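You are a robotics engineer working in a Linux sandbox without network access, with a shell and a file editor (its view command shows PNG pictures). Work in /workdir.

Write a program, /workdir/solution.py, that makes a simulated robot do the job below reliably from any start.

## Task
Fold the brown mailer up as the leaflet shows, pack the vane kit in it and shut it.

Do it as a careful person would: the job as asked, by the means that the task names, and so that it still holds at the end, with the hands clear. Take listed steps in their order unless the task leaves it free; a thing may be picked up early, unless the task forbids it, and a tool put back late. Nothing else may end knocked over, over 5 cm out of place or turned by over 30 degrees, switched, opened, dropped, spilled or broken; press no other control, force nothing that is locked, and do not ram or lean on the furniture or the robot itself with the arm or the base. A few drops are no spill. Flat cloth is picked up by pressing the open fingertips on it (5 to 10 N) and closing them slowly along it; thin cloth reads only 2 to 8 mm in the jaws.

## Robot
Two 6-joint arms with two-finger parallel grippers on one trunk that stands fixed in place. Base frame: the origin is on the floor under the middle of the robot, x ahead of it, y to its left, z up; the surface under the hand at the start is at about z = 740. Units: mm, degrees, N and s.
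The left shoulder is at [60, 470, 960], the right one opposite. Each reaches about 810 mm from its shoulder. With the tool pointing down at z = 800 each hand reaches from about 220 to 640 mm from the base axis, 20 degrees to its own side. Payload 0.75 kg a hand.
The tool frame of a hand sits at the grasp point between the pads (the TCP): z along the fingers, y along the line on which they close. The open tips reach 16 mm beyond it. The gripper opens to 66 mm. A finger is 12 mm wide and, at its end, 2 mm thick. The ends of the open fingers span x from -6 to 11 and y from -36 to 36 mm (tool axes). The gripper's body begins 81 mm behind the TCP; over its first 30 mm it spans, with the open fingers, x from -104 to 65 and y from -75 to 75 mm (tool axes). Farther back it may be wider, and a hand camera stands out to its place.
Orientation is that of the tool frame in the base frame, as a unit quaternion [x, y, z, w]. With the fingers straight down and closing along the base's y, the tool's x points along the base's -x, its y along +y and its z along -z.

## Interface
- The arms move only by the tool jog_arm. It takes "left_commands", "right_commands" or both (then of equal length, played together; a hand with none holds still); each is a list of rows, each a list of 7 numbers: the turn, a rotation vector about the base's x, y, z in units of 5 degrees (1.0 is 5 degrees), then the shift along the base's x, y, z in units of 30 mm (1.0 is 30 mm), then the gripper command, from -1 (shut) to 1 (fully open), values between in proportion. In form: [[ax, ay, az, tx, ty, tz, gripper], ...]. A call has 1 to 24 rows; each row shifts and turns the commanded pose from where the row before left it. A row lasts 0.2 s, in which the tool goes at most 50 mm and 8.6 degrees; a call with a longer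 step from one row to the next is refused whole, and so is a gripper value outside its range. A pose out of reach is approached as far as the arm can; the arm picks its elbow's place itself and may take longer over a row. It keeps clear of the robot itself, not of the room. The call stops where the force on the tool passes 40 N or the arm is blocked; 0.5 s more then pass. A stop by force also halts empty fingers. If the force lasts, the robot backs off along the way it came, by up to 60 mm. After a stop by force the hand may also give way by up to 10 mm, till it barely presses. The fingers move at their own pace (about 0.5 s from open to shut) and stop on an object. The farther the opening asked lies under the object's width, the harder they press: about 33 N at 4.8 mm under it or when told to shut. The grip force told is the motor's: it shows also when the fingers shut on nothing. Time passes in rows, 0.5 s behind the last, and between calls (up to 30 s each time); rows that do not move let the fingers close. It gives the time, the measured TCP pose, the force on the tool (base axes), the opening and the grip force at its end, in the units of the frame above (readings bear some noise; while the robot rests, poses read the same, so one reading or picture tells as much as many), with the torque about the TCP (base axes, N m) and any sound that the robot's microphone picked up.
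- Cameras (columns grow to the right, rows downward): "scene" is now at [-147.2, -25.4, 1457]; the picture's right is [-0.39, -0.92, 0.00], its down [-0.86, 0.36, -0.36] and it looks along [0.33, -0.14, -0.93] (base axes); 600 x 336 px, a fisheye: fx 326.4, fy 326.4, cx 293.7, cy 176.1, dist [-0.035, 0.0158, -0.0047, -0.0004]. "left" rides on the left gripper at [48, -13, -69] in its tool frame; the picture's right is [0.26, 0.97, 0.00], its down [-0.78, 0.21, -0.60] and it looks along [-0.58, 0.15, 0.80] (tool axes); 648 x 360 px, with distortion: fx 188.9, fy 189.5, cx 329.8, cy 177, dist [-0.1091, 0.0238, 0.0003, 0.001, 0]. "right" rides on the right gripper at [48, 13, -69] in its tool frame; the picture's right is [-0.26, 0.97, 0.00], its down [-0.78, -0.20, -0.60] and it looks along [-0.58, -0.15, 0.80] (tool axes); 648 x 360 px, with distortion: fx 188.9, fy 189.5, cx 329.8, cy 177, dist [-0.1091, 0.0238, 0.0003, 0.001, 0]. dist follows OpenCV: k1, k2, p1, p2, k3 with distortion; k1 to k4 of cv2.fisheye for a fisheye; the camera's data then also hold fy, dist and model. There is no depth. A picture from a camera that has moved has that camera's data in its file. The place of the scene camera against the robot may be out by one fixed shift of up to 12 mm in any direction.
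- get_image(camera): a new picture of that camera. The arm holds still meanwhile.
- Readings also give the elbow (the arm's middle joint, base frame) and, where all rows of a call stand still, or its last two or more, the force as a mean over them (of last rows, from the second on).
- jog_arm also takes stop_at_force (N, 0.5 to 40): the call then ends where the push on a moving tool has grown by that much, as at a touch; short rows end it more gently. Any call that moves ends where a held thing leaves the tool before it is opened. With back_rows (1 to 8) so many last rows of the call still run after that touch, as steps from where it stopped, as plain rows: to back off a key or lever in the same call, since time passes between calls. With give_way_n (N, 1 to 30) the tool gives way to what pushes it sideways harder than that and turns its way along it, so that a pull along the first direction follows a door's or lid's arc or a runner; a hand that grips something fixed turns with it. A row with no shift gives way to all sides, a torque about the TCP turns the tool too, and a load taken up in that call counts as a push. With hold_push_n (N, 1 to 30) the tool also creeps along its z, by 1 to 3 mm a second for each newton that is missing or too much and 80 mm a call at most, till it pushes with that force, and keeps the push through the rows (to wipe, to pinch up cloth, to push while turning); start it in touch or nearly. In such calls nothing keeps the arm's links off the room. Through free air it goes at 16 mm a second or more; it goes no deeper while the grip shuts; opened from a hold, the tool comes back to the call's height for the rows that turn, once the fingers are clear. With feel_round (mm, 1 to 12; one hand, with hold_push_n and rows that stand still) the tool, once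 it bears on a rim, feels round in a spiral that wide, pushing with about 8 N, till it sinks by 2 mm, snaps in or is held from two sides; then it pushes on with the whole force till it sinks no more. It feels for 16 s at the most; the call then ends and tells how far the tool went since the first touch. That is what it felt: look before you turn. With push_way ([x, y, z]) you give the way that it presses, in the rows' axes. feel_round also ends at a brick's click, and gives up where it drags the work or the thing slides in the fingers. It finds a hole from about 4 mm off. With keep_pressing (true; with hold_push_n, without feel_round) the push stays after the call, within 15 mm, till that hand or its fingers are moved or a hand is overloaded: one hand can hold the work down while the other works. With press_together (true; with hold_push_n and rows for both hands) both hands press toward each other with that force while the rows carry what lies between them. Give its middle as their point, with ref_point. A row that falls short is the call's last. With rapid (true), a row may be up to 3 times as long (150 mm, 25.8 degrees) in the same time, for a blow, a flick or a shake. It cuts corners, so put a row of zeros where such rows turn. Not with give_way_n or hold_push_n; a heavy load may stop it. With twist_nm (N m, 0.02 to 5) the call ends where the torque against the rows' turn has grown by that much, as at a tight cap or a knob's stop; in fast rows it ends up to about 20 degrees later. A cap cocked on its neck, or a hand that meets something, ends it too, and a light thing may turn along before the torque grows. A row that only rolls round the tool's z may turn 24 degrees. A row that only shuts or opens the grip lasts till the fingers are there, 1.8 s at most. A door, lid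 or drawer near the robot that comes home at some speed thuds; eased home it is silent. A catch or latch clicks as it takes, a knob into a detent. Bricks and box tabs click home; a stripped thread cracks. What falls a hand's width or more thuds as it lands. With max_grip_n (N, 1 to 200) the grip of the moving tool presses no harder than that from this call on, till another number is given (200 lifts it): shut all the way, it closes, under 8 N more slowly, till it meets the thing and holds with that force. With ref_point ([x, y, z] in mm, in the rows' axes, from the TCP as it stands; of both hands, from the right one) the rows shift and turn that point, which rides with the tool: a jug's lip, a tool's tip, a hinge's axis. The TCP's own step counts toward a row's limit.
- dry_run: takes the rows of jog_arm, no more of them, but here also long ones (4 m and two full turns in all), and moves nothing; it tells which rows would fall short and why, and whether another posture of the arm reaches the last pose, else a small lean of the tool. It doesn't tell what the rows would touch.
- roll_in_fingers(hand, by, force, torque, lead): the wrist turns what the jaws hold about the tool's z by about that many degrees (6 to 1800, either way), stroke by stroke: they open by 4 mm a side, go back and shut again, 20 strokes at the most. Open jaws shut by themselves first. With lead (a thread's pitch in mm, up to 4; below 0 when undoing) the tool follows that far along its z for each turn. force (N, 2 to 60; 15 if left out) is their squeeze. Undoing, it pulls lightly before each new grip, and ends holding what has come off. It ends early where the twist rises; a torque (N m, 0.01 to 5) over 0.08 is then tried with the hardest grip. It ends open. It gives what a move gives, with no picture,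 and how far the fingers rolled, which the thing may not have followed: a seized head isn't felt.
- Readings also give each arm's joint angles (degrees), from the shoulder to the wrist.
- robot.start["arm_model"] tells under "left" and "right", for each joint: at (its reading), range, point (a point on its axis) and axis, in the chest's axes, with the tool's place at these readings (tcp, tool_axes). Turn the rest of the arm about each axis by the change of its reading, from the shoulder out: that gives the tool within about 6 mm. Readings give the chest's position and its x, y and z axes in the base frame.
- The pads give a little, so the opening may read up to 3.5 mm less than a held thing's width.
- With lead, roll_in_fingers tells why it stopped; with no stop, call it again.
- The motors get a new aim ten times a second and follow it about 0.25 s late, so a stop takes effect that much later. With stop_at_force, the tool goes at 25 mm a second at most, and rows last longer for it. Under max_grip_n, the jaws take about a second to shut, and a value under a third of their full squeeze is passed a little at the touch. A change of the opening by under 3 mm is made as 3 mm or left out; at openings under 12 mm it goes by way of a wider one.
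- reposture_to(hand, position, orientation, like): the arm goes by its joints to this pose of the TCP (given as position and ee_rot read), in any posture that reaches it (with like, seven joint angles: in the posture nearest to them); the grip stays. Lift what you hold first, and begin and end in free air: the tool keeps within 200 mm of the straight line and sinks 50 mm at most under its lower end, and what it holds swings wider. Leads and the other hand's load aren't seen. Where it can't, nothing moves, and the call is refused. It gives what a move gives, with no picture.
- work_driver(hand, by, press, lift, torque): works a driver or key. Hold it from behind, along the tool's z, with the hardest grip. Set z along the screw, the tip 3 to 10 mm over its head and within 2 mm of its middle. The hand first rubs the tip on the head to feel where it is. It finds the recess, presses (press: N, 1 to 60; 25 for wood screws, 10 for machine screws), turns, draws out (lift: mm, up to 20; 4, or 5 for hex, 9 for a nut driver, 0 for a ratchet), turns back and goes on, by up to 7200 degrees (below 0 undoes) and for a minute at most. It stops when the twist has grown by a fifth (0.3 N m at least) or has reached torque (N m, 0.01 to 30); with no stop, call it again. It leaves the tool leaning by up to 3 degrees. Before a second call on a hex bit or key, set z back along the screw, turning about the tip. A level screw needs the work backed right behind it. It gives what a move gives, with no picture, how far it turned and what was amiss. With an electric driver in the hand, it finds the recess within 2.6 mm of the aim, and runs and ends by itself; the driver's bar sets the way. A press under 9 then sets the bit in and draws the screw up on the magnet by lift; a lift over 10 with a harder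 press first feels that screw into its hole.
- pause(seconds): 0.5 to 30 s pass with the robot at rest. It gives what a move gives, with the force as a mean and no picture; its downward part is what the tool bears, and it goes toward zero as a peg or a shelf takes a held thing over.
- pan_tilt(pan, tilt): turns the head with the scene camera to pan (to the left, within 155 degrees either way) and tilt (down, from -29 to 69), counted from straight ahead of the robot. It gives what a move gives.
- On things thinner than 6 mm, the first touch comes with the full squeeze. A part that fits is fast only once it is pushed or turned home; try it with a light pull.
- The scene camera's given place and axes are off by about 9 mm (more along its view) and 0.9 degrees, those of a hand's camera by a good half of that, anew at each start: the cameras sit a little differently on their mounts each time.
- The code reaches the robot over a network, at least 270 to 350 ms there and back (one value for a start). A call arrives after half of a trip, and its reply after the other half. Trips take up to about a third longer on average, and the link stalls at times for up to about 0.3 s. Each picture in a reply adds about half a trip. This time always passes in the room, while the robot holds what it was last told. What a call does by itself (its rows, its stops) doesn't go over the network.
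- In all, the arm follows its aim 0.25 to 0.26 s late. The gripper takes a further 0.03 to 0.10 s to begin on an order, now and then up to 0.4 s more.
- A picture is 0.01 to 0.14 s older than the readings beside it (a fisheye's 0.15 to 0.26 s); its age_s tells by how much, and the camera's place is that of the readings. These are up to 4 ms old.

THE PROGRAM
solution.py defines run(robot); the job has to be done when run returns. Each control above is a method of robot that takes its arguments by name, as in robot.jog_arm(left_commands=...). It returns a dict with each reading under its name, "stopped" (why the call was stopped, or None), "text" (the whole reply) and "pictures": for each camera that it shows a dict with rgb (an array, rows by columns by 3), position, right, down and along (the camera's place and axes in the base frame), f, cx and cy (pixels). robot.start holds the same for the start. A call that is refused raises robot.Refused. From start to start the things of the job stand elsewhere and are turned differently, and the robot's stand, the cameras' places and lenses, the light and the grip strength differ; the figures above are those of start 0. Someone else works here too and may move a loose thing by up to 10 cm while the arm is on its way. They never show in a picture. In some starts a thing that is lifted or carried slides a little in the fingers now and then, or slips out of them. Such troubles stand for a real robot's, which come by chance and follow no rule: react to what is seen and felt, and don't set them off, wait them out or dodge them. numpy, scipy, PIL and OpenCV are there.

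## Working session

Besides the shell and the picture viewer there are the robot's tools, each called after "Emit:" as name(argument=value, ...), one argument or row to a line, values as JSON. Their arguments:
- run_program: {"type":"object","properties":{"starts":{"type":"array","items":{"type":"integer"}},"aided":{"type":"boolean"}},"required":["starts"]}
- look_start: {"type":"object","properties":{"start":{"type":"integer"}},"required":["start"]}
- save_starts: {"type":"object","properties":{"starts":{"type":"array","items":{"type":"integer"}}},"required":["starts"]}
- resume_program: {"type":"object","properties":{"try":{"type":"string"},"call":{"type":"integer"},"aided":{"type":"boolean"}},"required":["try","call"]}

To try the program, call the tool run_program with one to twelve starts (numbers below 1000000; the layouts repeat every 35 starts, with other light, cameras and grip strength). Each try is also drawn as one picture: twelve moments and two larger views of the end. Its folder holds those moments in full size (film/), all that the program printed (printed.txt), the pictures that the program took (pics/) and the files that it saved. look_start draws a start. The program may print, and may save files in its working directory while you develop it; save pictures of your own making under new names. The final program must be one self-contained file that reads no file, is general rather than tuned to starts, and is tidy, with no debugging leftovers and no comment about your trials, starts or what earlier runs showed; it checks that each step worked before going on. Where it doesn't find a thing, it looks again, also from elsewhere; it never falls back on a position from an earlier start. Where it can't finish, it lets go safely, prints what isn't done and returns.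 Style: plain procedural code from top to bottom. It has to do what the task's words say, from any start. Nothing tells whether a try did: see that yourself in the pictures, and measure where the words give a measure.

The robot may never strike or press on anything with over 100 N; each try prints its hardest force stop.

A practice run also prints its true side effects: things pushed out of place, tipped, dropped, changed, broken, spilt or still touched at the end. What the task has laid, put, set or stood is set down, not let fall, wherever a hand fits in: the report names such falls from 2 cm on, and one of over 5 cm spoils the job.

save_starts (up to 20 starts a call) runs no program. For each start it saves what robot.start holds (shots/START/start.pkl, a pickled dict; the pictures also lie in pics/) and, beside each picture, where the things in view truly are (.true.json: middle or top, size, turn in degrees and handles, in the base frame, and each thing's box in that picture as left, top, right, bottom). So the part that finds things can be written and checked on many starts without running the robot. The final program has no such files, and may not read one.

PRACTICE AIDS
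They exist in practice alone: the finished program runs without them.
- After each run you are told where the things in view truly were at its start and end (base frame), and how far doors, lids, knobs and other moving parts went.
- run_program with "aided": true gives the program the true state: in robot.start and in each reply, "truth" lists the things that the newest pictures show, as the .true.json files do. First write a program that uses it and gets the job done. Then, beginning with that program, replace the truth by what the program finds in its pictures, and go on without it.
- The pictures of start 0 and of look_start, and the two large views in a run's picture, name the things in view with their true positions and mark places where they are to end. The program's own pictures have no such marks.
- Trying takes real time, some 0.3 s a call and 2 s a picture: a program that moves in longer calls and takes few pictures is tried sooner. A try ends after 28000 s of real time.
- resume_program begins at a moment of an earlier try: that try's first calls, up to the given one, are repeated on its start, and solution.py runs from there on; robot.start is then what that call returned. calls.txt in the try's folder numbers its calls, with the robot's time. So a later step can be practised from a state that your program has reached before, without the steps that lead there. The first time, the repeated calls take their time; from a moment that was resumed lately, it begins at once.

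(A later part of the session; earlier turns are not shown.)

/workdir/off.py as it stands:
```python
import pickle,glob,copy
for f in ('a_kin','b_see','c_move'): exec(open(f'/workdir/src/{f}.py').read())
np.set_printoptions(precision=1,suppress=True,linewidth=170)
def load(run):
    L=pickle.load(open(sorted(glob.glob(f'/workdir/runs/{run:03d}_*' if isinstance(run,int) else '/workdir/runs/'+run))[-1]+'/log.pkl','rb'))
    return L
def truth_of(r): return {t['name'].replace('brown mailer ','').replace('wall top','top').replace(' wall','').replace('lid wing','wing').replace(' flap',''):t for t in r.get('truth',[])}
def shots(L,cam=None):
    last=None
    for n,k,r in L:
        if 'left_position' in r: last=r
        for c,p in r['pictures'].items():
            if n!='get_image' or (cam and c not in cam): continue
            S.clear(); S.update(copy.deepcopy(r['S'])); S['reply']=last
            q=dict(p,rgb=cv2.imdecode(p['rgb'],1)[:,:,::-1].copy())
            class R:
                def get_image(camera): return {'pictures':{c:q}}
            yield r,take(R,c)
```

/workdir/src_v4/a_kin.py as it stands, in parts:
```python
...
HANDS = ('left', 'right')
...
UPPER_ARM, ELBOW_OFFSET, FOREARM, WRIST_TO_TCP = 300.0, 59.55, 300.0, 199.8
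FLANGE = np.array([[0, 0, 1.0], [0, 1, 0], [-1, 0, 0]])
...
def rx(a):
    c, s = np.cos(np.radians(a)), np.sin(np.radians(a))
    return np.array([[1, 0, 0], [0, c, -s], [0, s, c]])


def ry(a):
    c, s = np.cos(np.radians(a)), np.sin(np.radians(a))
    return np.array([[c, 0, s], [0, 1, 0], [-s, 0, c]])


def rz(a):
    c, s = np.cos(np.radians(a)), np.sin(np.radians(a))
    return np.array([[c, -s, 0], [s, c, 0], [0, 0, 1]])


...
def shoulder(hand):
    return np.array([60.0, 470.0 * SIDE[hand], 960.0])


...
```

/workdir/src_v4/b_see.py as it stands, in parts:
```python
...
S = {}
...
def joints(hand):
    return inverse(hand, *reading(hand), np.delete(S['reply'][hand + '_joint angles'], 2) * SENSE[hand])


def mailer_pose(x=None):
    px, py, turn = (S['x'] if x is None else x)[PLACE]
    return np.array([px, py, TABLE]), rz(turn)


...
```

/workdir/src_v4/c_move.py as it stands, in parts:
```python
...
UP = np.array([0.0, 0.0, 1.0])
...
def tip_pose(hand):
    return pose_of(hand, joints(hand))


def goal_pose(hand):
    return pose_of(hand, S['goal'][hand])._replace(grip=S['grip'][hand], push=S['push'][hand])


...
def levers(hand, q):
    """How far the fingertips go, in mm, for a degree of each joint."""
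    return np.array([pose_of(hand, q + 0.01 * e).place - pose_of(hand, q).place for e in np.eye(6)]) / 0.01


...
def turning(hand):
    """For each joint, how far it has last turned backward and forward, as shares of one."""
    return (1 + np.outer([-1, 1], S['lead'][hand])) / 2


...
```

View /workdir/v/m.png

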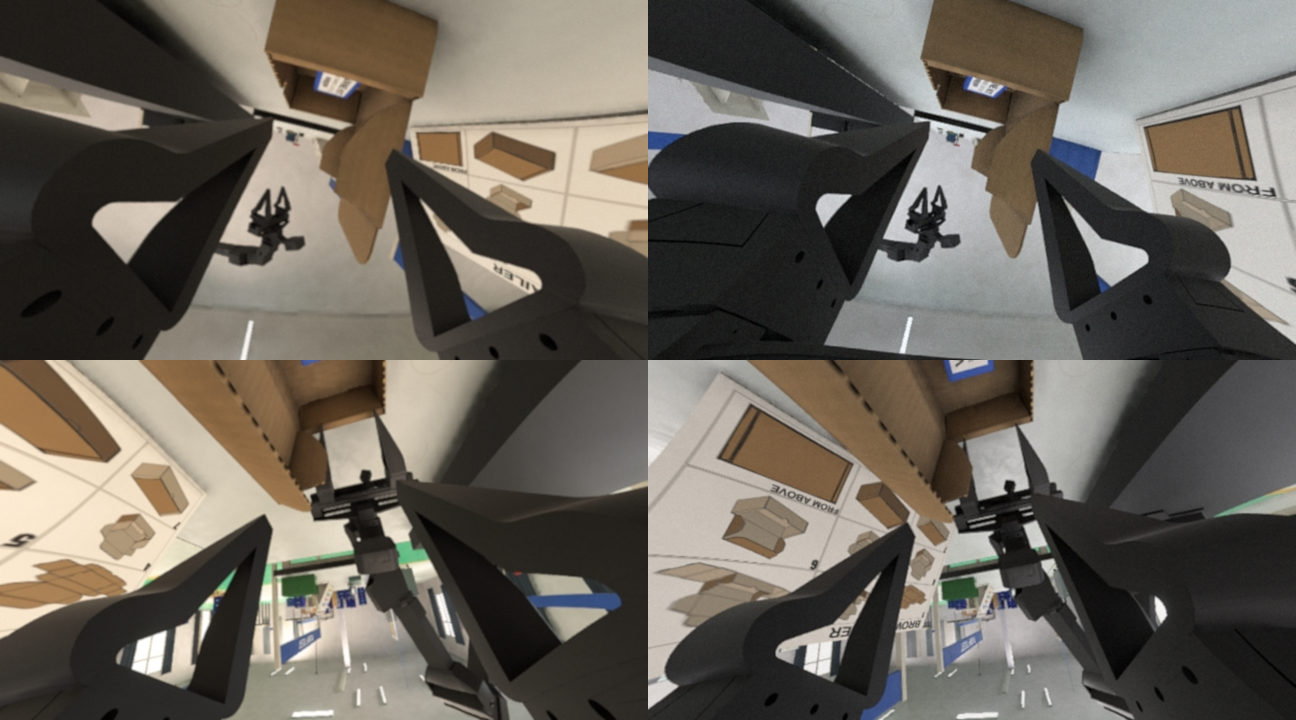

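```bash
cd /workdir && cat > t_settle.py <<'E'
from off import *
import sys,collections
def err(r,h):
    S.clear(); S.update(r['S']); S['reply']=r
    return mailer_pose()[1].T@(tip_pose(h).place-goal_pose(h).place)
res=collections.defaultdict(list)
for d in sorted(glob.glob('runs/075_*')+glob.glob('runs/074_*')):
    L=pickle.load(open(d+'/log.pkl','rb')); L=[e for e in L if 'left_position' in e[2] and 'where' in e[2]]
    for i,(n,k,r) in enumerate(L):
        if r['where'][-1].startswith('settle') and not L[i-1][2]['where'][-1].startswith('settle'):
            h='left' if 'left_commands' in k else 'right'; seq=[err(L[i-1][2],h),err(r,h)]
            if L[i+1][2]['where'][-1].startswith('settle'): seq.append(err(L[i+1][2],h))
            res[r['where'][-2].split(':')[0]].append('>'.join(f'{np.linalg.norm(e):.0f}' for e in seq))
for k,v in res.items(): print(k,' '.join(v))
E
python3 t_settle.py; python3 sm.py 75_37 209 220 F,B,lfe,lbe | cut -c1-150; python3 sm.py 75_39 178 184 F,B | cut -c1-150; python3 sm.py 75_40 47 51 | cut -c1-150;  python3 sm.py 75_41 428 446 L,T | grep -v go_home | cut -c1-150
```

```text
raise_side 4>2 4>2 3>2 4>1
steady 1>1>1 3>1>2 1>1 4>0 2>1 2>1 1>2>1 2>2>1 2>2>1 3>1 1>1 1>3>2 2>1 3>4>4
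pick_kit 2>2>4 2>2>1 2>1 4>1 2>2>1
pack_kit 4>1 5>3>3 6>4>3 4>1 5>3>6 5>4>4 5>2>1 4>3>4
fold_wing 4>1 3>6>8 3>1 3>1 2>1 4>4>4 3>2
grasp_wall 5>4>4 3>2>2 4>3>2 2>1 4>2 4>4>3 2>2>1 3>4>5 2>3>2 3>4>6
hold 5>3>2 3>1 2>5>3 3>3>3 4>1 3>3>1 2>3>3 3>4>2
break_front 3>1
bend_tuck 4>1 3>11>7 2>1
lower_lid 5>3>3 34>31>10 18>17>13 20>14>12 18>17>17 21>20>13 21>13>12 2>4>3 5>1 5>2 4>2
scoop_front 3>2
== 075_start37
209 fold_flap:5 look:4 F91 B86 lbe-13 M384,-8,-90 left est[385.9 -11. -89.5] F90 B87 lfe-17 lbe-13 0.93
210 fold_ears:6 fold_flap:7 F91 B86 lbe-12 M384,-8,-90 l[-113 94 11] lag[-3 -2 -3] F[-3 -6 2] w46.0 
211 fold_ears:6 fold_flap:8 F91 B86 lfe-18 lbe93 M383,-7,-90 l[-91 44 14] lag[-4 -2 -8] F[1 4 -3] w40.0 
212 fold_ears:6 fold_flap:10 F91 B90 lfe-18 lbe172 M385,-8,-91 l[-72 56 23] lag[-6 5 -2] F[-8 -3 2] w4.5 
213 fold_ears:6 fold_flap:14 F91 B86 lfe-18 lbe91 M385,-9,-91 l[-109 44 32] lag[0 -2 -5] F[2 3 -3] w40.0 
214 fold_ears:6 fold_flap:15 F91 B86 lfe-18 lbe91 M385,-8,-91 l[-137 44 51] lag[0 -2 -5] F[1 3 -3] w40.0 
215 fold_flap:4 travel:13 F91 B86 lfe-18 M385,-8,-91 l[-157 -96 70] lag[-1 3 1] F[1 3 -3] w46.0 
216 fold_flap:5 look:4 F91 B86 lfe-18 M385,-8,-91 left est[390.2 -9.4 -91.2] F90 B87 lfe-19 lbe92 0.89
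217 fold_ears:6 fold_flap:7 F87 B86 lfe-44 M393,-15,-95 l[-120 -100 16] lag[1 -1 2] F[-11 -10 12] w44.2 
218 fold_ears:6 fold_flap:8 F88 B86 lfe64 lbe90 M397,-18,-97 l[-91 -46 19] lag[-3 -1 -3] F[-6 -4 2] w41.0 
219 fold_ears:6 fold_flap:10 F90 B86 lfe61 lbe90 M396,-18,-96 l[-78 -44 18] lag[-11 8 -7] F[-17 -1 5] w0.0 TROUBLE the left front ear is not in the ja
220 draw_back:12 F90 B85 lfe60 lbe90 M399,-23,-99 l[-75 -46 18] lag[-9 6 -7] F[-12 0 2] w19.5 
== 075_start39
178 raise_back:4 overbend:17 F89 B91 M376,-15,-91/1 r[75 52 44] lag[-1 1 0] F[1 -4 2] w2.4 
179 raise_back:4 overbend:18 F89 B86 M376,-15,-91 r[76 54 45] lag[0 1 1] F[1 -3 2] w28.2 
180 overbend:19 lift_off:3 F89 B86 M376,-15,-91 r[88 49 49] lag[1 -3 -4] F[-3 4 -2] w28.2 
181 overbend:19 lift_off:4 F89 B86 M376,-15,-91 r[115 51 92] lag[1 -1 -4] F[-2 3 -2] w28.2 
182 survey:2 go_home:5 F89 B86 M376,-15,-91 r[115 53 129] lag[0 0 -1] F[0 1 -2] w28.2 
183 go_home:6 travel:10 F89 M376,-15,-91 r[113 -16 351] lag[1 0 3] F[0 0 -2] w28.2 TROUBLE it found no way there; nothing moved
184 draw_back:12 F89 M376,-15,-91 r[111 -17 352] lag[0 -2 4] F[-1 1 -2] w48.3 
== 075_start40
47 square_up:14 travel:13 M296,237,-97 l[-1 -1 63] lag[-1 -1 -1] F[1 1 2] w0.0 
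48 slide:3 press:2 M296,237,-97 l[0 0 14] lag[0 0 0] F[0 2 0] w0.0 
49 slide:3 press:3 M296,237,-97 l[-1 -1 3] lag[-1 -1 -1] F[3 2 10] w0.0 
50 slide:3 press:8 M296,237,-97 l[-1 -1 3] lag[-1 -1 -1] F[0 3 16] w0.0 
51 square_up:15 slide:4 M298,217,-97 l[18 4 3] lag[-212 -50 -1] F[1 0 -1] w0.0 TROUBLE stopped in row 4 (left hand): the force on the tool passed its 
== 075_start41
428 shut_lid:16 lift_off:4 L91 T88 M387,-8,-85 r[-1 -53 88] lag[2 -1 -5] F[-4 4 -2] w61.1 
429 shut_lid:17 lift_off:3 L91 T88 M387,-8,-85 l[-97 -4 64] lag[0 1 -4] F[3 3 -3] w59.8 
430 shut_lid:17 lift_off:4 L91 T88 M387,-8,-85 l[-136 -4 118] lag[0 0 -2] F[2 2 -3] w59.8 
433 is_shut:4 travel:13 L91 T88 M387,-8,-85 r[215 1 163] lag[0 1 3] F[0 -1 2] w65.9 
434 shut_lid:18 is_shut:5 L91 T88 M387,-8,-85 r[215 1 72] lag[0 1 2] F[0 1 1] w65.9 
435 shut_lid:18 is_shut:6 L91 T88 M387,-8,-85 right est[390.9 -0.8 -86. ] L90 T73 0.97 0.97
438 draw_back:18 reposture:3 L91 T88 M387,-8,-85 
439 draw_back:18 reposture:3 L91 T88 M387,-8,-85 >shut_lid ()
440 shut_lid:1 survey:6 L91 T88 M387,-8,-85 scene est[392.9 -4.1 -84.7] L84 T78 0.97 0.97
441 is_shut:4 travel:13 L91 T88 M387,-8,-85 r[215 -1 162] lag[0 -1 2] F[0 1 2] w65.9 
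442 shut_lid:3 is_shut:5 L91 T88 M387,-8,-85 r[215 0 70] lag[0 0 0] F[0 0 2] w65.9 
443 shut_lid:3 is_shut:6 L91 T88 M387,-8,-85 right est[392. -0.6 -86.8] L89 T76 0.96 0.96
446 steady:5 travel:13 L91 T88 M387,-8,-85 l[-118 -4 99] lag[0 1 -1] F[0 1 1] w59.8 
```

```bash
cd /workdir && cat > t_servo.py <<'E'
from off import *
import sys,collections
rows=[]
for d in sorted(glob.glob('runs/075_*')+glob.glob('runs/074_*')):
    L=pickle.load(open(d+'/log.pkl','rb')); run=[]
    L=[e for e in L if 'where' in e[2]]
    for i,(n,k,r) in enumerate(L):
        if n!='jog_arm' or r['stopped']: continue
        if i+1<len(L) and L[i+1][0]=='jog_arm' and L[i+1][2]['where']==r['where'] and len(list(k.values())[0])>12 and np.allclose(L[i+1][2]['S']['goal']['left'],r['S']['goal']['left']) and np.allclose(L[i+1][2]['S']['goal']['right'],r['S']['goal']['right']): continue
        for h in HANDS:
            if h+'_commands' in k:
                S.clear(); S.update(r['S']); S['reply']=r
                learned=i+1<len(L) and not np.allclose(L[i+1][2]['S']['trail'][h],r['S']['trail'][h])
                if learned and not np.any(S['push'][h]):
                    q=joints(h); run.append(dict(h=h,q=q,res=q-S['sent'][h],lead=S['lead'][h].copy(),pred=(S['trail'][h]*turning(h)).sum(0),lev=levers(h,q),w=r['where'][-1],w2=r['where'][-2] if len(r['where'])>1 else ''))
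    rows.append(run)
pickle.dump(rows,open('/tmp/servo.pkl','wb'))
E
python3 t_servo.py; cat > t_servo2.py <<'E'
from off import *
rows=pickle.load(open('/tmp/servo.pkl','rb'))
def stats(tag,E):
    E=np.linalg.norm(E,axis=1); print(tag,len(E),'median %.2f p80 %.2f p95 %.2f'%tuple(np.percentile(E,[50,80,95])))
stats('now',np.array([(m['res']-m['pred'])@m['lev'] for run in rows for m in run[20:]]))
def grav(h,q):
    R=rz(q[0])@ry(q[1]); p1=shoulder(h); a1=R[:,1]; p2=p1+R@[ELBOW_OFFSET,0,UPPER_ARM]; R=R@ry(q[2]-90); p3=p2+R@[FOREARM,0,0]; a3=R[:,0]
    R=R@rx(q[3]); a4=R[:,1]; R=R@ry(q[4]); a5=R[:,0]; T=R@rx(q[5])@FLANGE
    c=p3+90*T[:,2]
    pts=[((p1+p2)/2,1.0),((p2+p3)/2,1.0),(c,1.2)]
    def tq(a,p,k): return sum(m*np.cross(x-p,-UP)@a for x,m in pts[k:])/1000
    return np.array([0,tq(a1,p1,0),tq(a1,p2,1),tq(a3,p3,2),tq(a4,p3,2),0])
for run in rows:
    for m in run: m['g']=grav(m['h'],m['q'])
# per run, per joint regression
for j in range(6):
    out=[]
    for run in rows[:6]:
        for h in HANDS:
            M=[m for m in run if m['h']==h and abs(m['lead'][j])>0.9]
            A=np.array([[1,m['lead'][j],m['g'][j],m['lead'][j]*abs(m['g'][j])] for m in M]); y=np.array([m['res'][j] for m in M])
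            c=np.linalg.lstsq(A,y,rcond=None)[0]; c2=np.linalg.lstsq(A[:,:2],y,rcond=None)[0]
            out.append([*c,np.median(np.abs(y-A@c)),*c2,np.median(np.abs(y-A[:,:2]@c2)),np.median(np.abs(y-np.array([m['pred'][j] for m in M])))])
    np.set_printoptions(precision=2); print(j,np.mean(out,0),np.std(out,0)[:4])
E
python3 t_servo2.py
```

```text
now 2224 median 2.64 p80 4.40 p95 8.05
0 [ 0.   -0.14  0.    0.    0.1   0.   -0.14  0.1   0.11] [0.05 0.04 0.   0.  ]
1 [ 0.21 -0.52  1.11 -0.58  0.15  1.13 -0.94  0.23  0.26] [0.16 0.18 0.22 0.22]
2 [ 0.12 -0.26  0.43 -0.32  0.18  0.31 -0.41  0.18  0.21] [0.12 0.15 0.36 0.4 ]
3 [-0.01 -0.12  3.62 -1.11  0.19  0.01 -0.15  0.22  0.24] [0.07 0.08 0.97 2.  ]
4 [ 0.01 -0.2   1.93  0.15  0.15  0.01 -0.2   0.16  0.19] [0.04 0.05 0.96 1.06]
5 [-0.01 -0.17  0.    0.    0.22 -0.01 -0.17  0.22  0.26] [0.06 0.04 0.   0.  ]
```

```bash
cd /workdir && wc -l src/*.py && cat src/a_kin.py src/c_move.py
```

```text
  161 src/a_kin.py
  324 src/b_see.py
  240 src/c_move.py
  180 src/d_prep.py
  218 src/e_fold.py
  108 src/f_ears.py
  121 src/g_sides.py
   71 src/h_pack.py
  128 src/i_lid.py
   57 src/j_run.py
   72 src/z_dev.py
 1680 total
import re
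from collections import namedtuple

import numpy as np
import cv2
from scipy.ndimage import map_coordinates
from scipy.optimize import least_squares
from scipy.spatial.transform import Rotation

# ---------------------------------------------------------------- geometry

TABLE = 740.0
HANDS = ('left', 'right')
SIDE = {'left': 1.0, 'right': -1.0}
OTHER = {'left': 'right', 'right': 'left'}
SENSE = {'left': np.array([-1, 1, 1, -1, 1, -1]), 'right': np.ones(6)}
UPPER_ARM, ELBOW_OFFSET, FOREARM, WRIST_TO_TCP = 300.0, 59.55, 300.0, 199.8
FLANGE = np.array([[0, 0, 1.0], [0, 1, 0], [-1, 0, 0]])
TIP = np.array([3.0, 0.0, 16.0])


def rx(a):
    c, s = np.cos(np.radians(a)), np.sin(np.radians(a))
    return np.array([[1, 0, 0], [0, c, -s], [0, s, c]])


def ry(a):
    c, s = np.cos(np.radians(a)), np.sin(np.radians(a))
    return np.array([[c, 0, s], [0, 1, 0], [-s, 0, c]])


def rz(a):
    c, s = np.cos(np.radians(a)), np.sin(np.radians(a))
    return np.array([[c, -s, 0], [s, c, 0], [0, 0, 1]])


def rotvec(R):
    return Rotation.from_matrix(R).as_rotvec(degrees=True)


def rotmat(v):
    return cv2.Rodrigues(np.radians(np.asarray(v, float)))[0]


def unit(v):
    v = np.asarray(v, float)
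    return v / np.linalg.norm(v)


def wrap(a, span=360.0):
    return (a + span / 2) % span - span / 2


def shoulder(hand):
    return np.array([60.0, 470.0 * SIDE[hand], 960.0])


def forward(hand, q):
    """TCP place and axes for the six joint angles."""
    R = rz(q[0]) @ ry(q[1])
    p = shoulder(hand) + R @ [ELBOW_OFFSET, 0, UPPER_ARM]
    R = R @ ry(q[2] - 90)
    p = p + R @ [FOREARM, 0, 0]
    R = R @ rx(q[3]) @ ry(q[4])
    return p + R @ [WRIST_TO_TCP, 0, 0], R @ rx(q[5]) @ FLANGE


def inverse(hand, p, R, near=None):
    """Joint angles for a TCP pose, elbow up, with the wrist bent forward or else as near as may be to given angles."""
    w = p - WRIST_TO_TCP * R[:, 2] - shoulder(hand)
    flat, far = np.hypot(w[0], w[1]), np.linalg.norm(w)
    upper = np.hypot(UPPER_ARM, ELBOW_OFFSET)
    skew = np.arctan2(ELBOW_OFFSET, UPPER_ARM)
    at_shoulder = np.arccos(np.clip((upper**2 + far**2 - FOREARM**2) / (2 * upper * far), -1, 1))
    at_elbow = np.arccos(np.clip((upper**2 + FOREARM**2 - far**2) / (2 * upper * FOREARM), -1, 1))
    arm = np.degrees([np.arctan2(w[1], w[0]), np.pi / 2 - np.arctan2(w[2], flat) - at_shoulder - skew,
                      np.pi - at_elbow + skew])
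    M = (rz(arm[0]) @ ry(arm[1] + arm[2] - 90)).T @ R @ FLANGE.T
    wrist = np.degrees([np.arctan2(M[1, 0], -M[2, 0]), np.arccos(np.clip(M[0, 0], -1, 1)),
                        np.arctan2(M[0, 1], M[0, 2])])
    if near is not None:
        turns = [wrap(w - near[3:]) for w in (wrist, wrist * [1, -1, 1] + [180, 0, 180])]
        wrist = near[3:] + min(turns, key=np.linalg.norm)
    return np.r_[arm, wrist]


# ---------------------------------------------------------------- the mailer
# Its own axes: x to the right along the front wall, y toward the lid, z up, origin under the base's middle.

CARD = 2.7
# Where the mailer is put (x, y and turn) to pry its front up, to break its back crease and for the rest; where the kit waits.
FIRST_PLACE = np.array([352.0, 0.0, -145.0])
SECOND_PLACE = np.array([327.0, -10.0, -113.0])
WORK_PLACE = np.array([378.0, 0.0, -90.0])
KIT_PLACE = np.array([470.0, -330.0])


def mailer_panels():
    """name -> (parent, point on the crease, axis of the crease, outline of the flat panel)"""
    def mirrored(half):
        return half + [(-x, y) for x, y in half[::-1]]

    panels = {
        'base': (None, (0, 0), (1, 0), mirrored([(88.3, -52.5), (88.3, 52.5)])),
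        'front': ('base', (0, -52.5), (-1, 0),
                  mirrored([(4, -95.5), (9, -100), (11, -105.4), (84.9, -105.4), (84.9, -52.5)])),
        'back': ('base', (0, 52.5), (1, 0), mirrored([(84.9, 52.5), (84.9, 105.4)])),
        'lid': ('back', (0, 105.4), (1, 0), mirrored([(77.1, 105.4), (77.1, 207)])),
        'tuck': ('lid', (0, 207), (1, 0), mirrored([(72, 207), (72, 233), (70.2, 241.3), (64.3, 249.3), (54.3, 253.5)])),
    }
    ear = [(84.9, 55.5), (129.5, 55.5), (132.4, 58.3), (132.4, 88), (107, 102.3), (84.9, 103.3)]
    right = {
        'outer': ('base', 88.3, [(88.3, -54), (141.3, -54), (141.3, 54), (88.3, 54)]),
        'top': ('outer', 141.3, [(141.3, -50), (148.2, -49.8), (148.2, 49.8), (141.3, 50)]),
        'inner': ('top', 148.2, [(148.2, -49.8), (198.6, -46.6), (198.6, -36.5), (200.3, -35.5), (200.3, -20), (198.6, -19),
                                 (198.6, 19), (200.3, 20), (200.3, 35.5), (198.6, 36.5), (198.6, 46.6), (148.2, 49.8)]),
        'front ear': ('front', 84.9, [(x, -y) for x, y in ear[::-1]]),
        'back ear': ('back', 84.9, ear),
        'wing': ('lid', 77.1, [(77.1, 107.5), (83, 108.8), (95.3, 116.5), (106.6, 128.4), (120.2, 150.3), (120.2, 185.2),
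                               (77.1, 200.5)]),
    }
    for side, s in (('left', -1), ('right', 1)):
        for name, (parent, x, outline) in right.items():
            parent = f'{side} {parent}' if parent in right else parent
            panels[f'{side} {name}'] = (parent, (s * x, 0), (0, -s), [(s * u, v) for u, v in outline[::s]])
    return panels


PANELS = mailer_panels()
CREASES = list(PANELS)[1:]


def panel_frames(angles, lying='base'):
    """name -> (R, t) that take a point of the flat blank to its folded place, with one panel lying where it was."""
    frames = {'base': (np.eye(3), np.zeros(3))}
    for name, angle in zip(CREASES, angles):
        parent, point, axis, _ = PANELS[name]
        pivot = np.array([*point, CARD / 2])
        turn = rotmat(np.array([*axis, 0.0]) * angle)
        R, t = frames[parent]
        frames[name] = (R @ turn, R @ (pivot - turn @ pivot) + t)
    level, place = frames[lying]
    return {name: (level.T @ R, level.T @ (t - place)) for name, (R, t) in frames.items()}


def outline_samples(step=4.0):
    """Points along every panel's rim: panel number, flat place, outward direction, and whether it is clear of corners."""
    rows = []
    for k, (_, _, _, outline) in enumerate(PANELS.values()):
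        corners = np.array(outline, float)
        for a, b in zip(corners, np.roll(corners, -1, 0)):
            length = np.linalg.norm(b - a)
            n = int(np.ceil(length / step))
            for i in range(n):
                rows.append([k, *(a + (b - a) * i / n), (b[1] - a[1]) / length, (a[0] - b[0]) / length, i > 0])
    rows = np.array(rows)
    return rows[:, 0].astype(int), rows[:, 1:3], rows[:, 3:5], rows[:, 5] > 0


RIM_PANEL, RIM_PLACE, RIM_OUT, RIM_PLAIN = outline_samples()

# ---------------------------------------------------------------- moving
# A pose tells where the middle between the fingertips truly is, in the base frame, with the tool's axes, the grip
# and the force to push with. Each joint is sent ahead of its goal by its friction, in the way that it turns.

STIFFNESS = np.array([2.3, 3.0, 4.5, 1.0, 1.8, 0.7])
UP = np.array([0.0, 0.0, 1.0])
OPENING = 66.0

Pose = namedtuple('Pose', 'place axes grip push', defaults=(None, np.zeros(3)))


class Trouble(Exception):
    pass


def axes(heading, tilt=0.0, roll=0.0, lean=0.0):
    """Tool axes: the fingers point tilt degrees off straight down toward heading, and lean degrees to the left of it.
    With no roll they close across the heading and the camera looks along it."""
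    return rz(heading) @ rx(lean) @ ry(-tilt) @ rz(roll) @ np.diag([-1.0, 1, -1])


def pose_of(hand, q):
    p, R = forward(hand, q + S['x'][JOINTS[hand]])
    return Pose(p + R @ TIP, R)


def tip_pose(hand):
    return pose_of(hand, joints(hand))


def goal_pose(hand):
    return pose_of(hand, S['goal'][hand])._replace(grip=S['grip'][hand], push=S['push'][hand])


def joints_for(hand, pose, near=None):
    return inverse(hand, pose.place - pose.axes @ TIP, pose.axes, near) - S['x'][JOINTS[hand]]


def between(a, b, t):
    return Pose(a.place + (b.place - a.place) * t, rotmat(rotvec(b.axes @ a.axes.T) * t) @ a.axes)


def shifted(pose, by):
    return pose._replace(place=pose.place + by)


def levers(hand, q):
    """How far the fingertips go, in mm, for a degree of each joint."""
    return np.array([pose_of(hand, q + 0.01 * e).place - pose_of(hand, q).place for e in np.eye(6)]) / 0.01


def bend_for(hand, q, force):
    """How far each joint has to be sent past its place for the fingertips to push with this force."""
    return np.degrees(levers(hand, q)) / 1000 @ force / STIFFNESS if np.any(force) else np.zeros(6)


def go(robot, left=None, right=None, step=25.0, rest=0, **options):
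    """Takes one hand or both through their poses, in step with each other, by at most step mm a row."""
    paths = {h: [goal_pose(h)] + list(p) for h, p in zip(HANDS, (left, right)) if p}
    length = max(len(p) for p in paths.values())
    aims = []
    for i in range(1, length):
        legs = {h: (p[min(i, len(p)) - 1], p[min(i, len(p) - 1)]) for h, p in paths.items()}
        count = max(max(np.linalg.norm(b.place - a.place) / step, np.linalg.norm(b.push - a.push) / 5,
                        np.linalg.norm(rotvec(b.axes @ a.axes.T)) / min(7.5, 0.7 * step)) for a, b in legs.values())
        count = max(1, int(np.ceil(count - 0.05)))
        shares = np.arange(1, count + 1) / count
        if i == length - 1 and step > 12:
            shares = np.r_[shares[:-1], 1 - 0.3 / count, 1]
        grips = dict(S['grip'])
        for t in shares:
            for h, (a, b) in legs.items():
                q = joints_for(h, between(a, b, t), S['goal'][h])
                S['lead'][h] = np.clip(S['lead'][h] + (q - S['goal'][h]) / 0.12, -1, 1)
                S['goal'][h], S['push'][h] = q, a.push + (b.push - a.push) * t
                if b.grip is not None:
                    S['grip'][h] = grips[h] + (b.grip - grips[h]) * t
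                S['sent'][h] = q - (S['trail'][h] * turning(h)).sum(0) + bend_for(h, q, S['push'][h])
            aims.append({h: (*forward(h, S['sent'][h]), S['grip'][h]) for h in paths})
    send(robot, aims + aims[-1:] * rest, options)
    for h in paths:
        if step > 12 and not np.any(S['push'][h]):
            learn_friction(h, 0.4)


def note(reply):
    S['reply'] = reply
    S['clicks'] += ' '.join(re.findall('heard:.*', reply['text'])).count('click')


def send(robot, aims, options):
    """Turns aims into rows and plays them. A card that slides off a finger stops a call; the rest is played on."""
    hands = list(aims[0])
    while aims:
        rows, origins = [], []
        for i, aim in enumerate(aims):
            last = aims[i - 1] if i else S['aim']
            steps = {h: np.r_[rotvec(aim[h][1] @ last[h][1].T) / 5, (aim[h][0] - last[h][0]) / 30] for h in hands}
            parts = max(int(max(np.linalg.norm(s[:3]) / 1.7, np.linalg.norm(s[3:]) / 1.65)) + 1 for s in steps.values())
            if len(rows) + parts > 24 or (len(rows) > 12 and len(aims) > 24 and len(aims) - i < 5):
                break
            rows += [{h: [*(steps[h] / parts).round(6).tolist(), float(aim[h][2])] for h in hands}] * parts
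            origins += [i] * parts
        note(robot.jog_arm(**{h + '_commands': [row[h] for row in rows] for h in hands}, **options))
        fault = S['reply']['stopped'] or next((line for line in S['reply']['text'].splitlines() if 'out of reach' in line), None)
        slipped = fault and re.search(r'row (\d+).*held thing left', S['reply']['text'])
        if slipped:
            S['aim'].update({h: reading(h) for h in hands})
            aims = aims[origins[int(slipped[1]) - 1]:]
        elif fault:
            for h in HANDS:
                rest_where_it_is(h)
            raise Trouble(str(fault))
        else:
            S['aim'].update({h: aim[:2] for h, aim in aims[origins[-1]].items()})
            aims = aims[origins[-1] + 1:]


def rest_where_it_is(hand):
    S['aim'][hand] = reading(hand)
    S['goal'][hand] = S['sent'][hand] = joints(hand)
    S['lead'][hand], S['push'][hand] = np.zeros(6), np.zeros(3)


def turning(hand):
    """For each joint, how far it has last turned backward and forward, as shares of one."""
    return (1 + np.outer([-1, 1], S['lead'][hand])) / 2


def learn_friction(hand, gain):
    """After a move through free air, what each joint trails its command by tells its friction and sag."""
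    news = np.clip(joints(hand) - S['sent'][hand] - S['trail'][hand], -1.2, 1.2)
    S['trail'][hand] = S['trail'][hand] + gain * news * (turning(hand) > 0.95)


def move(robot, hand, poses, **options):
    go(robot, **{hand: poses}, **options)


def settle(robot, hand, within=2.2, tries=2):
    """Works off what a hand in free air is away from its goal by."""
    goal = goal_pose(hand)
    for _ in range(tries):
        if np.linalg.norm(tip_pose(hand).place - goal.place) < within:
            return
        learn_friction(hand, 1.0)
        S['goal'][hand] = joints(hand)
        move(robot, hand, [goal], step=5)


def bear_down(robot, hand, most):
    """Changes the downward push of a hand that bears on something so that it comes to the height of its goal."""
    goal, q = goal_pose(hand), S['goal'][hand]
    high = tip_pose(hand).place[2] - goal.place[2]
    if abs(high) > 1.5:
        give = levers(hand, q)[:, 2] @ bend_for(hand, q, UP)
        move(robot, hand, [goal._replace(push=-UP * np.clip(0.9 * high / give - goal.push[2], 0, most))], step=5)


def wait(robot, seconds):
    note(robot.pause(seconds=seconds))


def feel(hand, least, most, what):
    """Makes sure that the jaws hold something of this thickness."""
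    if not least <= width(hand) <= most:
        raise Trouble(f'{what} is not in the jaws')


def posture_for(hand, poses, wrist=0):
    """Joint angles at the first pose, with the wrist bent the way that leaves its joints room through all of them."""
    choices = []
    for flip in [wrist] if wrist else (1, -1):
        q = joints_for(hand, poses[0])
        way = [np.r_[q[:3], wrap(q[3:] * [1, flip, 1] + np.array([90, 0, 90]) * (1 - flip))]]
        for a, b in zip(poses, poses[1:]):
            for t in (0.25, 0.5, 0.75, 1):
                way.append(joints_for(hand, between(a, b, t), way[-1]))
        room = ([175, 115, 175] - np.abs(np.array(way)[:, 3:] - [0, 10, 0])).min()
        choices.append((min(room, 10), way[0][4] * S['goal'][hand][4] > 0, flip, way[0]))
    return max(choices)[-1]


def reposture(robot, hand, q):
    p, R = forward(hand, q)
    try:
        S['reply'] = robot.reposture_to(hand=hand, position=p.tolist(), orientation=Rotation.from_matrix(R).as_quat().tolist(),
                                        like=np.insert(q * SENSE[hand], 2, 0).tolist())
    except robot.Refused as refusal:
        raise Trouble(str(refusal))
    rest_where_it_is(hand)
    if S['reply']['stopped']:
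        raise Trouble(S['reply']['stopped'])
    S['aim'][hand], S['goal'][hand], S['sent'][hand] = (p, R), q, q


def grip_for(opening):
    return opening / OPENING * 2 - 1


def home(hand):
    return Pose(np.array([330.0, 310.0 * SIDE[hand], TABLE + 230]), axes(-30 * SIDE[hand]), 1.0)


def swing(hand, pose, end):
    """A way to a pose along which the joints turn evenly, so that none of them meets its end."""
    start, first = S['goal'][hand], goal_pose(hand)
    count = int(max(np.abs(end - start).max() / 7.0, np.linalg.norm(pose.place - first.place) / 35)) + 1
    way = [pose_of(hand, start + (end - start) * t)._replace(place=first.place + (pose.place - first.place) * t)
           for t in np.arange(1, count) / count]
    return [p._replace(grip=pose.grip) for p in way] + [pose]


def travel(robot, then=(), wrist=0, **poses):
    """Takes hands through free air to these poses, ready for the ones that follow.
    A wrist that has to bend the other way does so out at the side."""
    ways = {}
    for hand, pose in poses.items():
        end = posture_for(hand, [pose, *then], wrist)
        if end[4] * S['goal'][hand][4] < 0:
            aside = joints_for(hand, home(hand))[:3]
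            if np.abs(S['goal'][hand][:3] - aside).max() > 5:
                there = np.r_[aside, S['goal'][hand][3:]]
                move(robot, hand, swing(hand, pose_of(hand, there), there), step=40)
            reposture(robot, hand, np.r_[aside, end[3:]])
        ways[hand] = swing(hand, pose, end)
    go(robot, **ways, step=40)


def backed(pose, by):
    """The pose drawn back along its fingers."""
    return shifted(pose, -by * pose.axes[:, 2])


def at(x, y, z, heading=0.0, tilt=0.0, roll=0.0, lean=0.0, grip=None, push=(0, 0, 0), finger=(0, 0, 0)):
    """A pose in the mailer's axes. With finger, the point meant lies that far along the jaws toward the given side."""
    origin, turn = mailer_pose()
    R = axes(heading, tilt, roll, lean)
    offset = R[:, 1] * np.sign(R[:, 1] @ finger) * np.linalg.norm(finger)
    return Pose(origin + turn @ ([x, y, z] - offset), turn @ R, grip, turn @ push)
```

```bash
cd /workdir && cat src/h_pack.py src/i_lid.py src/j_run.py
```

```text
# ---------------------------------------------------------------- the kit

def steady(robot, hand, force):
    """Bears on the outer edge of a side wall's top, which keeps the mailer still and leaves its inside free."""
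    def top():
        return at(-SIDE[hand] * 83, -5, 61, inward(hand), 62, grip=grip_for(60))

    travel(robot, then=[top()], **{hand: shifted(backed(top(), 40), 20 * UP)})
    look(robot, hand)
    move(robot, hand, [shifted(top(), 12 * UP)], step=13)
    settle(robot, hand, 1.2)
    press(robot, force, **{hand: top()})


def kit_pose(kit, height, grip=1.0):
    """The right hand over the kit, closing across its width."""
    return Pose(np.r_[kit[:2], TABLE + height], axes(90 + wrap(kit[2] - 90, 180), 15), grip)


def packing(y, z, grip=None):
    """The right hand over the base, leaning away from the lid."""
    return at(8, y, z, 180, 15, 0, -5, grip=grip)


def is_packed(kit):
    origin, frame = mailer_pose()
    x, y = (kit[:2] - origin[:2]) @ frame[:2, :2]
    return abs(x) < 45 and abs(y) < 32


def pick_kit(robot, kit):
    travel(robot, then=[kit_pose(kit, 10), packing(4, 15)], right=kit_pose(kit, 90))
    near = find_kit(take(robot, 'right'))
    if near is None or np.linalg.norm(near[:2] - kit[:2]) > 45:
        raise Trouble('the vane kit is not where it was')
    move(robot, 'right', [kit_pose(near, 45)])
    settle(robot, 'right', 1.5)
    move(robot, 'right', [kit_pose(near, 10)], step=13)
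    settle(robot, 'right')
    move(robot, 'right', [kit_pose(near, 10, -1.0)], rest=1, max_grip_n=15)
    feel('right', 42, 53, 'the vane kit')
    S['carrying'] = True
    move(robot, 'right', [kit_pose(near, 28, -1.0)], step=12)


def pack_kit(robot):
    """Takes the kit low over the table to the mailer's side, lifts it in and sets it down on the base."""
    survey(robot)
    bring_back(robot)
    kit = look_for_kit(robot)
    if not is_packed(kit):
        steady(robot, 'left', 13)
        pick_kit(robot, kit)
        over = packing(-25, 88, -1.0)
        beside = shifted(over, mailer_pose()[1] @ [185, 0, 0])
        travel(robot, then=[over, packing(4, 15)], right=shifted(beside, -60 * UP))
        feel('right', 42, 53, 'the vane kit')
        move(robot, 'right', [beside, over, packing(-20, 78), packing(3, 72)], step=20)
        feel('right', 42, 53, 'the vane kit')
        settle(robot, 'right')
        move(robot, 'right', [packing(3, 14), packing(3, 14)._replace(push=-3 * UP)], step=8)
        move(robot, 'right', [packing(3, 14, grip_for(56))], rest=1, max_grip_n=200)
        S['carrying'] = False
        move(robot, 'right', [packing(3, 40), packing(-3, 62), packing(-25, 85)], step=12)
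        lift_off(robot, 'left')
        survey(robot)
        if not is_packed(look_for_kit(robot)):
            raise Trouble('the vane kit is not in the mailer')
    S['done'].add('kit')


# ---------------------------------------------------------------- the lid

def fold_wing(robot, hand):
    """The other hand holds the lid from above meanwhile."""
    holder = OTHER[hand]

    def astride(opening, rise=0):
        return at(SIDE[holder] * (12 - rise / 2), plane, 143 + rise, inward(holder), 20 + rise / 4, grip=grip_for(opening))

    survey(robot)
    bring_back(robot)
    plane = lid_plane(143)
    travel(robot, then=[astride(0)], **{holder: astride(44, 80)})
    look(robot, holder)
    plane = lid_plane(143)
    move(robot, holder, [astride(44, 75), astride(36)], step=15)
    settle(robot, holder)
    move(robot, holder, [astride(0)], rest=2)
    feel(holder, 1, 5, 'the lid')
    move(robot, holder, [astride(0)._replace(push=-5 * UP)], step=6)
    may_have_moved(3, 1.5)
    expect('lid', angle('lid'), 2)
    if f'{hand} wing' not in S['done']:
        fold_flap(robot, hand, 'wing')
    plane = (tip_pose(holder).place - mailer_pose()[0]) @ mailer_pose()[1][:, 1]
    move(robot, holder, [astride(0), astride(30)], rest=1)
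    move(robot, holder, [astride(30, 80)], step=15)
    may_have_moved(3, 2)


def tuck_grip(lid, tuck, opening=0.0, radius=19.0, tilt=17.0):
    """The right hand astride the tuck flap, at this radius from its crease, for given bends of lid and flap."""
    origin, frame = mailer_pose()
    place = [-19, 53, 54.25] + rx(lid) @ [0, 0, 101.6] + rx(lid + tuck) @ [0, 0, radius]
    return Pose(origin + frame @ place, frame @ rx(lid + tuck) @ axes(180, tilt), grip_for(opening))


def bend_tuck(robot):
    """The right hand takes the tuck flap from above and turns it forward while the lid leans back."""
    bends = [(0, 0), (-3, 25), (-10, 50), (-20, 75), (-32, 100), (-42, 116), (-50, 130)]
    travel(robot, then=[tuck_grip(*b) for b in bends], right=tuck_grip(0, 0, 44, 75, 32))
    look(robot, 'right')
    first = angle('lid'), angle('tuck')
    move(robot, 'right', [tuck_grip(*first, 44, 65, 30), tuck_grip(*first, 36)], step=15)
    settle(robot, 'right')
    move(robot, 'right', [tuck_grip(*first)], rest=2)
    feel('right', 1, 5, 'the tuck flap')
    move(robot, 'right', [tuck_grip(*b) for b in bends if b[1] > first[1] + 10], step=7)
    wait(robot, 8)
    expect('lid', -17, 6)
    expect('tuck', 75, 5)
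    feel('right', 1, 5, 'the tuck flap')
    move(robot, 'right', [tuck_grip(*b) for b in ((-35, 108), (-22, 88), (-12, 76))], step=10)
    move(robot, 'right', [tuck_grip(-12, 76, 24)], rest=1)
    move(robot, 'right', [tuck_grip(-12, 76, 24, 62)], step=12)


# the lid's bend; how far from the tuck flap the rear fingertip bears on it; the hand's turn, opening and push
SHUT = ((-8, 20, 0, 66), (20, 20, 0, 66), (42, 21, 0, 66), (48, 27, 0, 64), (48, 35, 0, 51), (49, 38, 3, 42), (52, 38, 8, 35),
        (62, 38, 17, 35, 1), (68, 38, 21, 36, 1), (74, 38, 24, 37, 2), (77, 36, 12, 41, 2), (79, 32, 6, 58, 2), (84, 28, 3, 60, 3))


def over_lid(lid, inset, turn, opening, push=0.0, tilt=17.0):
    """The right hand astride the corner between lid and tuck flap, with its rear fingertip on the lid."""
    origin, frame = mailer_pose()
    place = [-15, 53, 54.25] + rx(lid) @ [0, CARD / 2, 101.6 - inset] + rx(turn) @ [0, -opening / 2, 1.5]
    return Pose(origin + frame @ place, frame @ rx(turn) @ axes(180, tilt), grip_for(opening), -push * UP)


def lower_lid(robot):
    """One finger brings the lid down while the other keeps the tuck flap bent so far that it goes in behind the front wall."""
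    travel(robot, then=[over_lid(*row) for row in SHUT], right=shifted(over_lid(0, 20, 0, 66, tilt=32), 70 * UP))
    look(robot, 'right')
    first = min(angle('lid') - 10, 40)
    move(robot, 'right', [shifted(over_lid(first, 20, 0, 66, tilt=32), 62 * UP), over_lid(first, 20, 0, 66)], step=15)
    way = [over_lid(*row) for row in SHUT if row[0] > first]
    expect('lid', 35, 12)
    move(robot, 'right', way[:-9], step=10)
    settle(robot, 'right')
    for pose in way[-9:-3]:
        move(robot, 'right', [pose], step=6)
    if tip_pose('right').place[2] > goal_pose('right').place[2] + 5:
        move(robot, 'right', way[-5:-10:-1], step=6)
        raise Trouble('the tuck flap does not go in')
    for pose in way[-3:]:
        move(robot, 'right', [pose], step=6)


def is_shut(robot):
    """Looks at the lid and its tuck flap from the side."""
    go_home(robot)
    view = at(215, 0, 70, 180, 35, grip=1.0)
    travel(robot, then=[view], right=shifted(view, 90 * UP))
    move(robot, 'right', [view])
    pic = take(robot, 'right')
    for _ in range(2):
        for name in ('lid', 'tuck'):
            find_bend(pic, [name])
        may_have_moved(4, 2)
        share = track(pic)
    go_home(robot)
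    if share < 0.55:
        raise Trouble('the lid is not to be seen')
    return angle('lid') > 85 and angle('tuck') > 78


def shut_lid(robot):
    survey(robot, ['lid'], ['tuck'])
    bring_back(robot)
    if is_shut(robot):
        return
    steady(robot, 'left', 18)
    if angle('tuck') < 50 and angle('lid') < 20:
        bend_tuck(robot)
    if angle('lid') > 62 and angle('lid') + angle('tuck') > 158:
        travel(robot, then=[over_lid(*SHUT[-1])], right=shifted(over_lid(*SHUT[-1][:4]), 70 * UP))
    else:
        lower_lid(robot)
    press(robot, 12, right=over_lid(90, 28, 3, 60))
    expect('lid', 89, 3)
    expect('tuck', 88, 4)
    wait(robot, 5)
    lift_off(robot, 'right', 40, 0)
    lift_off(robot, 'left')
    if not is_shut(robot):
        raise Trouble('the lid has sprung open')


# ---------------------------------------------------------------- the job

def draw_back(robot):
    """Sets the kit down if it is in the hand, lets go of the card and takes both hands out of the work."""
    trail = dict(S['trail'])
    for _ in range(3):
        try:
            if S['carrying'] and width('right') > 40:
                pose = goal_pose('right')
                press(robot, 6, right=shifted(pose, (TABLE + 14 - pose.place[2]) * UP))
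            S['carrying'] = False
            poses = {h: goal_pose(h)._replace(push=np.zeros(3)) for h in HANDS
                     if np.linalg.norm(goal_pose(h).place - home(h).place) > 15}
            for hand, pose in poses.items():
                move(robot, hand, [pose._replace(grip=grip_for(min(width(hand) + 20, OPENING)))], rest=1, max_grip_n=200)
            for hand in list(poses)[::-1]:
                lift_off(robot, hand, 50, 15)
            may_have_moved(8, 4)
            go_home(robot)
            for hand in HANDS:
                reposture(robot, hand, S['goal'][hand])
            S['trail'] = trail
            return
        except Trouble:
            S['carrying'] = False


def attempt(robot, tries, step, *args):
    """Does a step. After a mishap the hands draw back, and the step begins again with a fresh look."""
    for S['mishaps'] in range(tries):
        try:
            return step(robot, *args)
        except Trouble:
            draw_back(robot)
            if S['mishaps'] == tries - 1:
                raise


def run(robot):
    start_state(robot)
    steps = [('making room', 4, get_ready), ('the front wall', 10, raise_front), ('the back wall', 6, raise_back)]
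    steps += [(f'the {hand} ears', 6, fold_ears, hand) for hand in HANDS[::-1]]
    for hand in HANDS:
        steps += [(f'the {hand} side wall', 6, roll_side, hand), (f'the {hand} tabs', 2, seat_tabs, hand)]
    steps += [('packing the kit', 6, pack_kit)]
    steps += [(f'the {hand} wing', 6, fold_wing, hand) for hand in HANDS[::-1]]
    steps += [('shutting the lid', 6, shut_lid)]
    for i, (_, *step) in enumerate(steps):
        try:
            attempt(robot, *step)
        except Trouble as trouble:
            print(f'Stopped: {trouble}. Not done: ' + ', '.join(name for name, *_ in steps[i:]) + '.')
            return
    draw_back(robot)
    print('The mailer is folded, packed and shut.')
```

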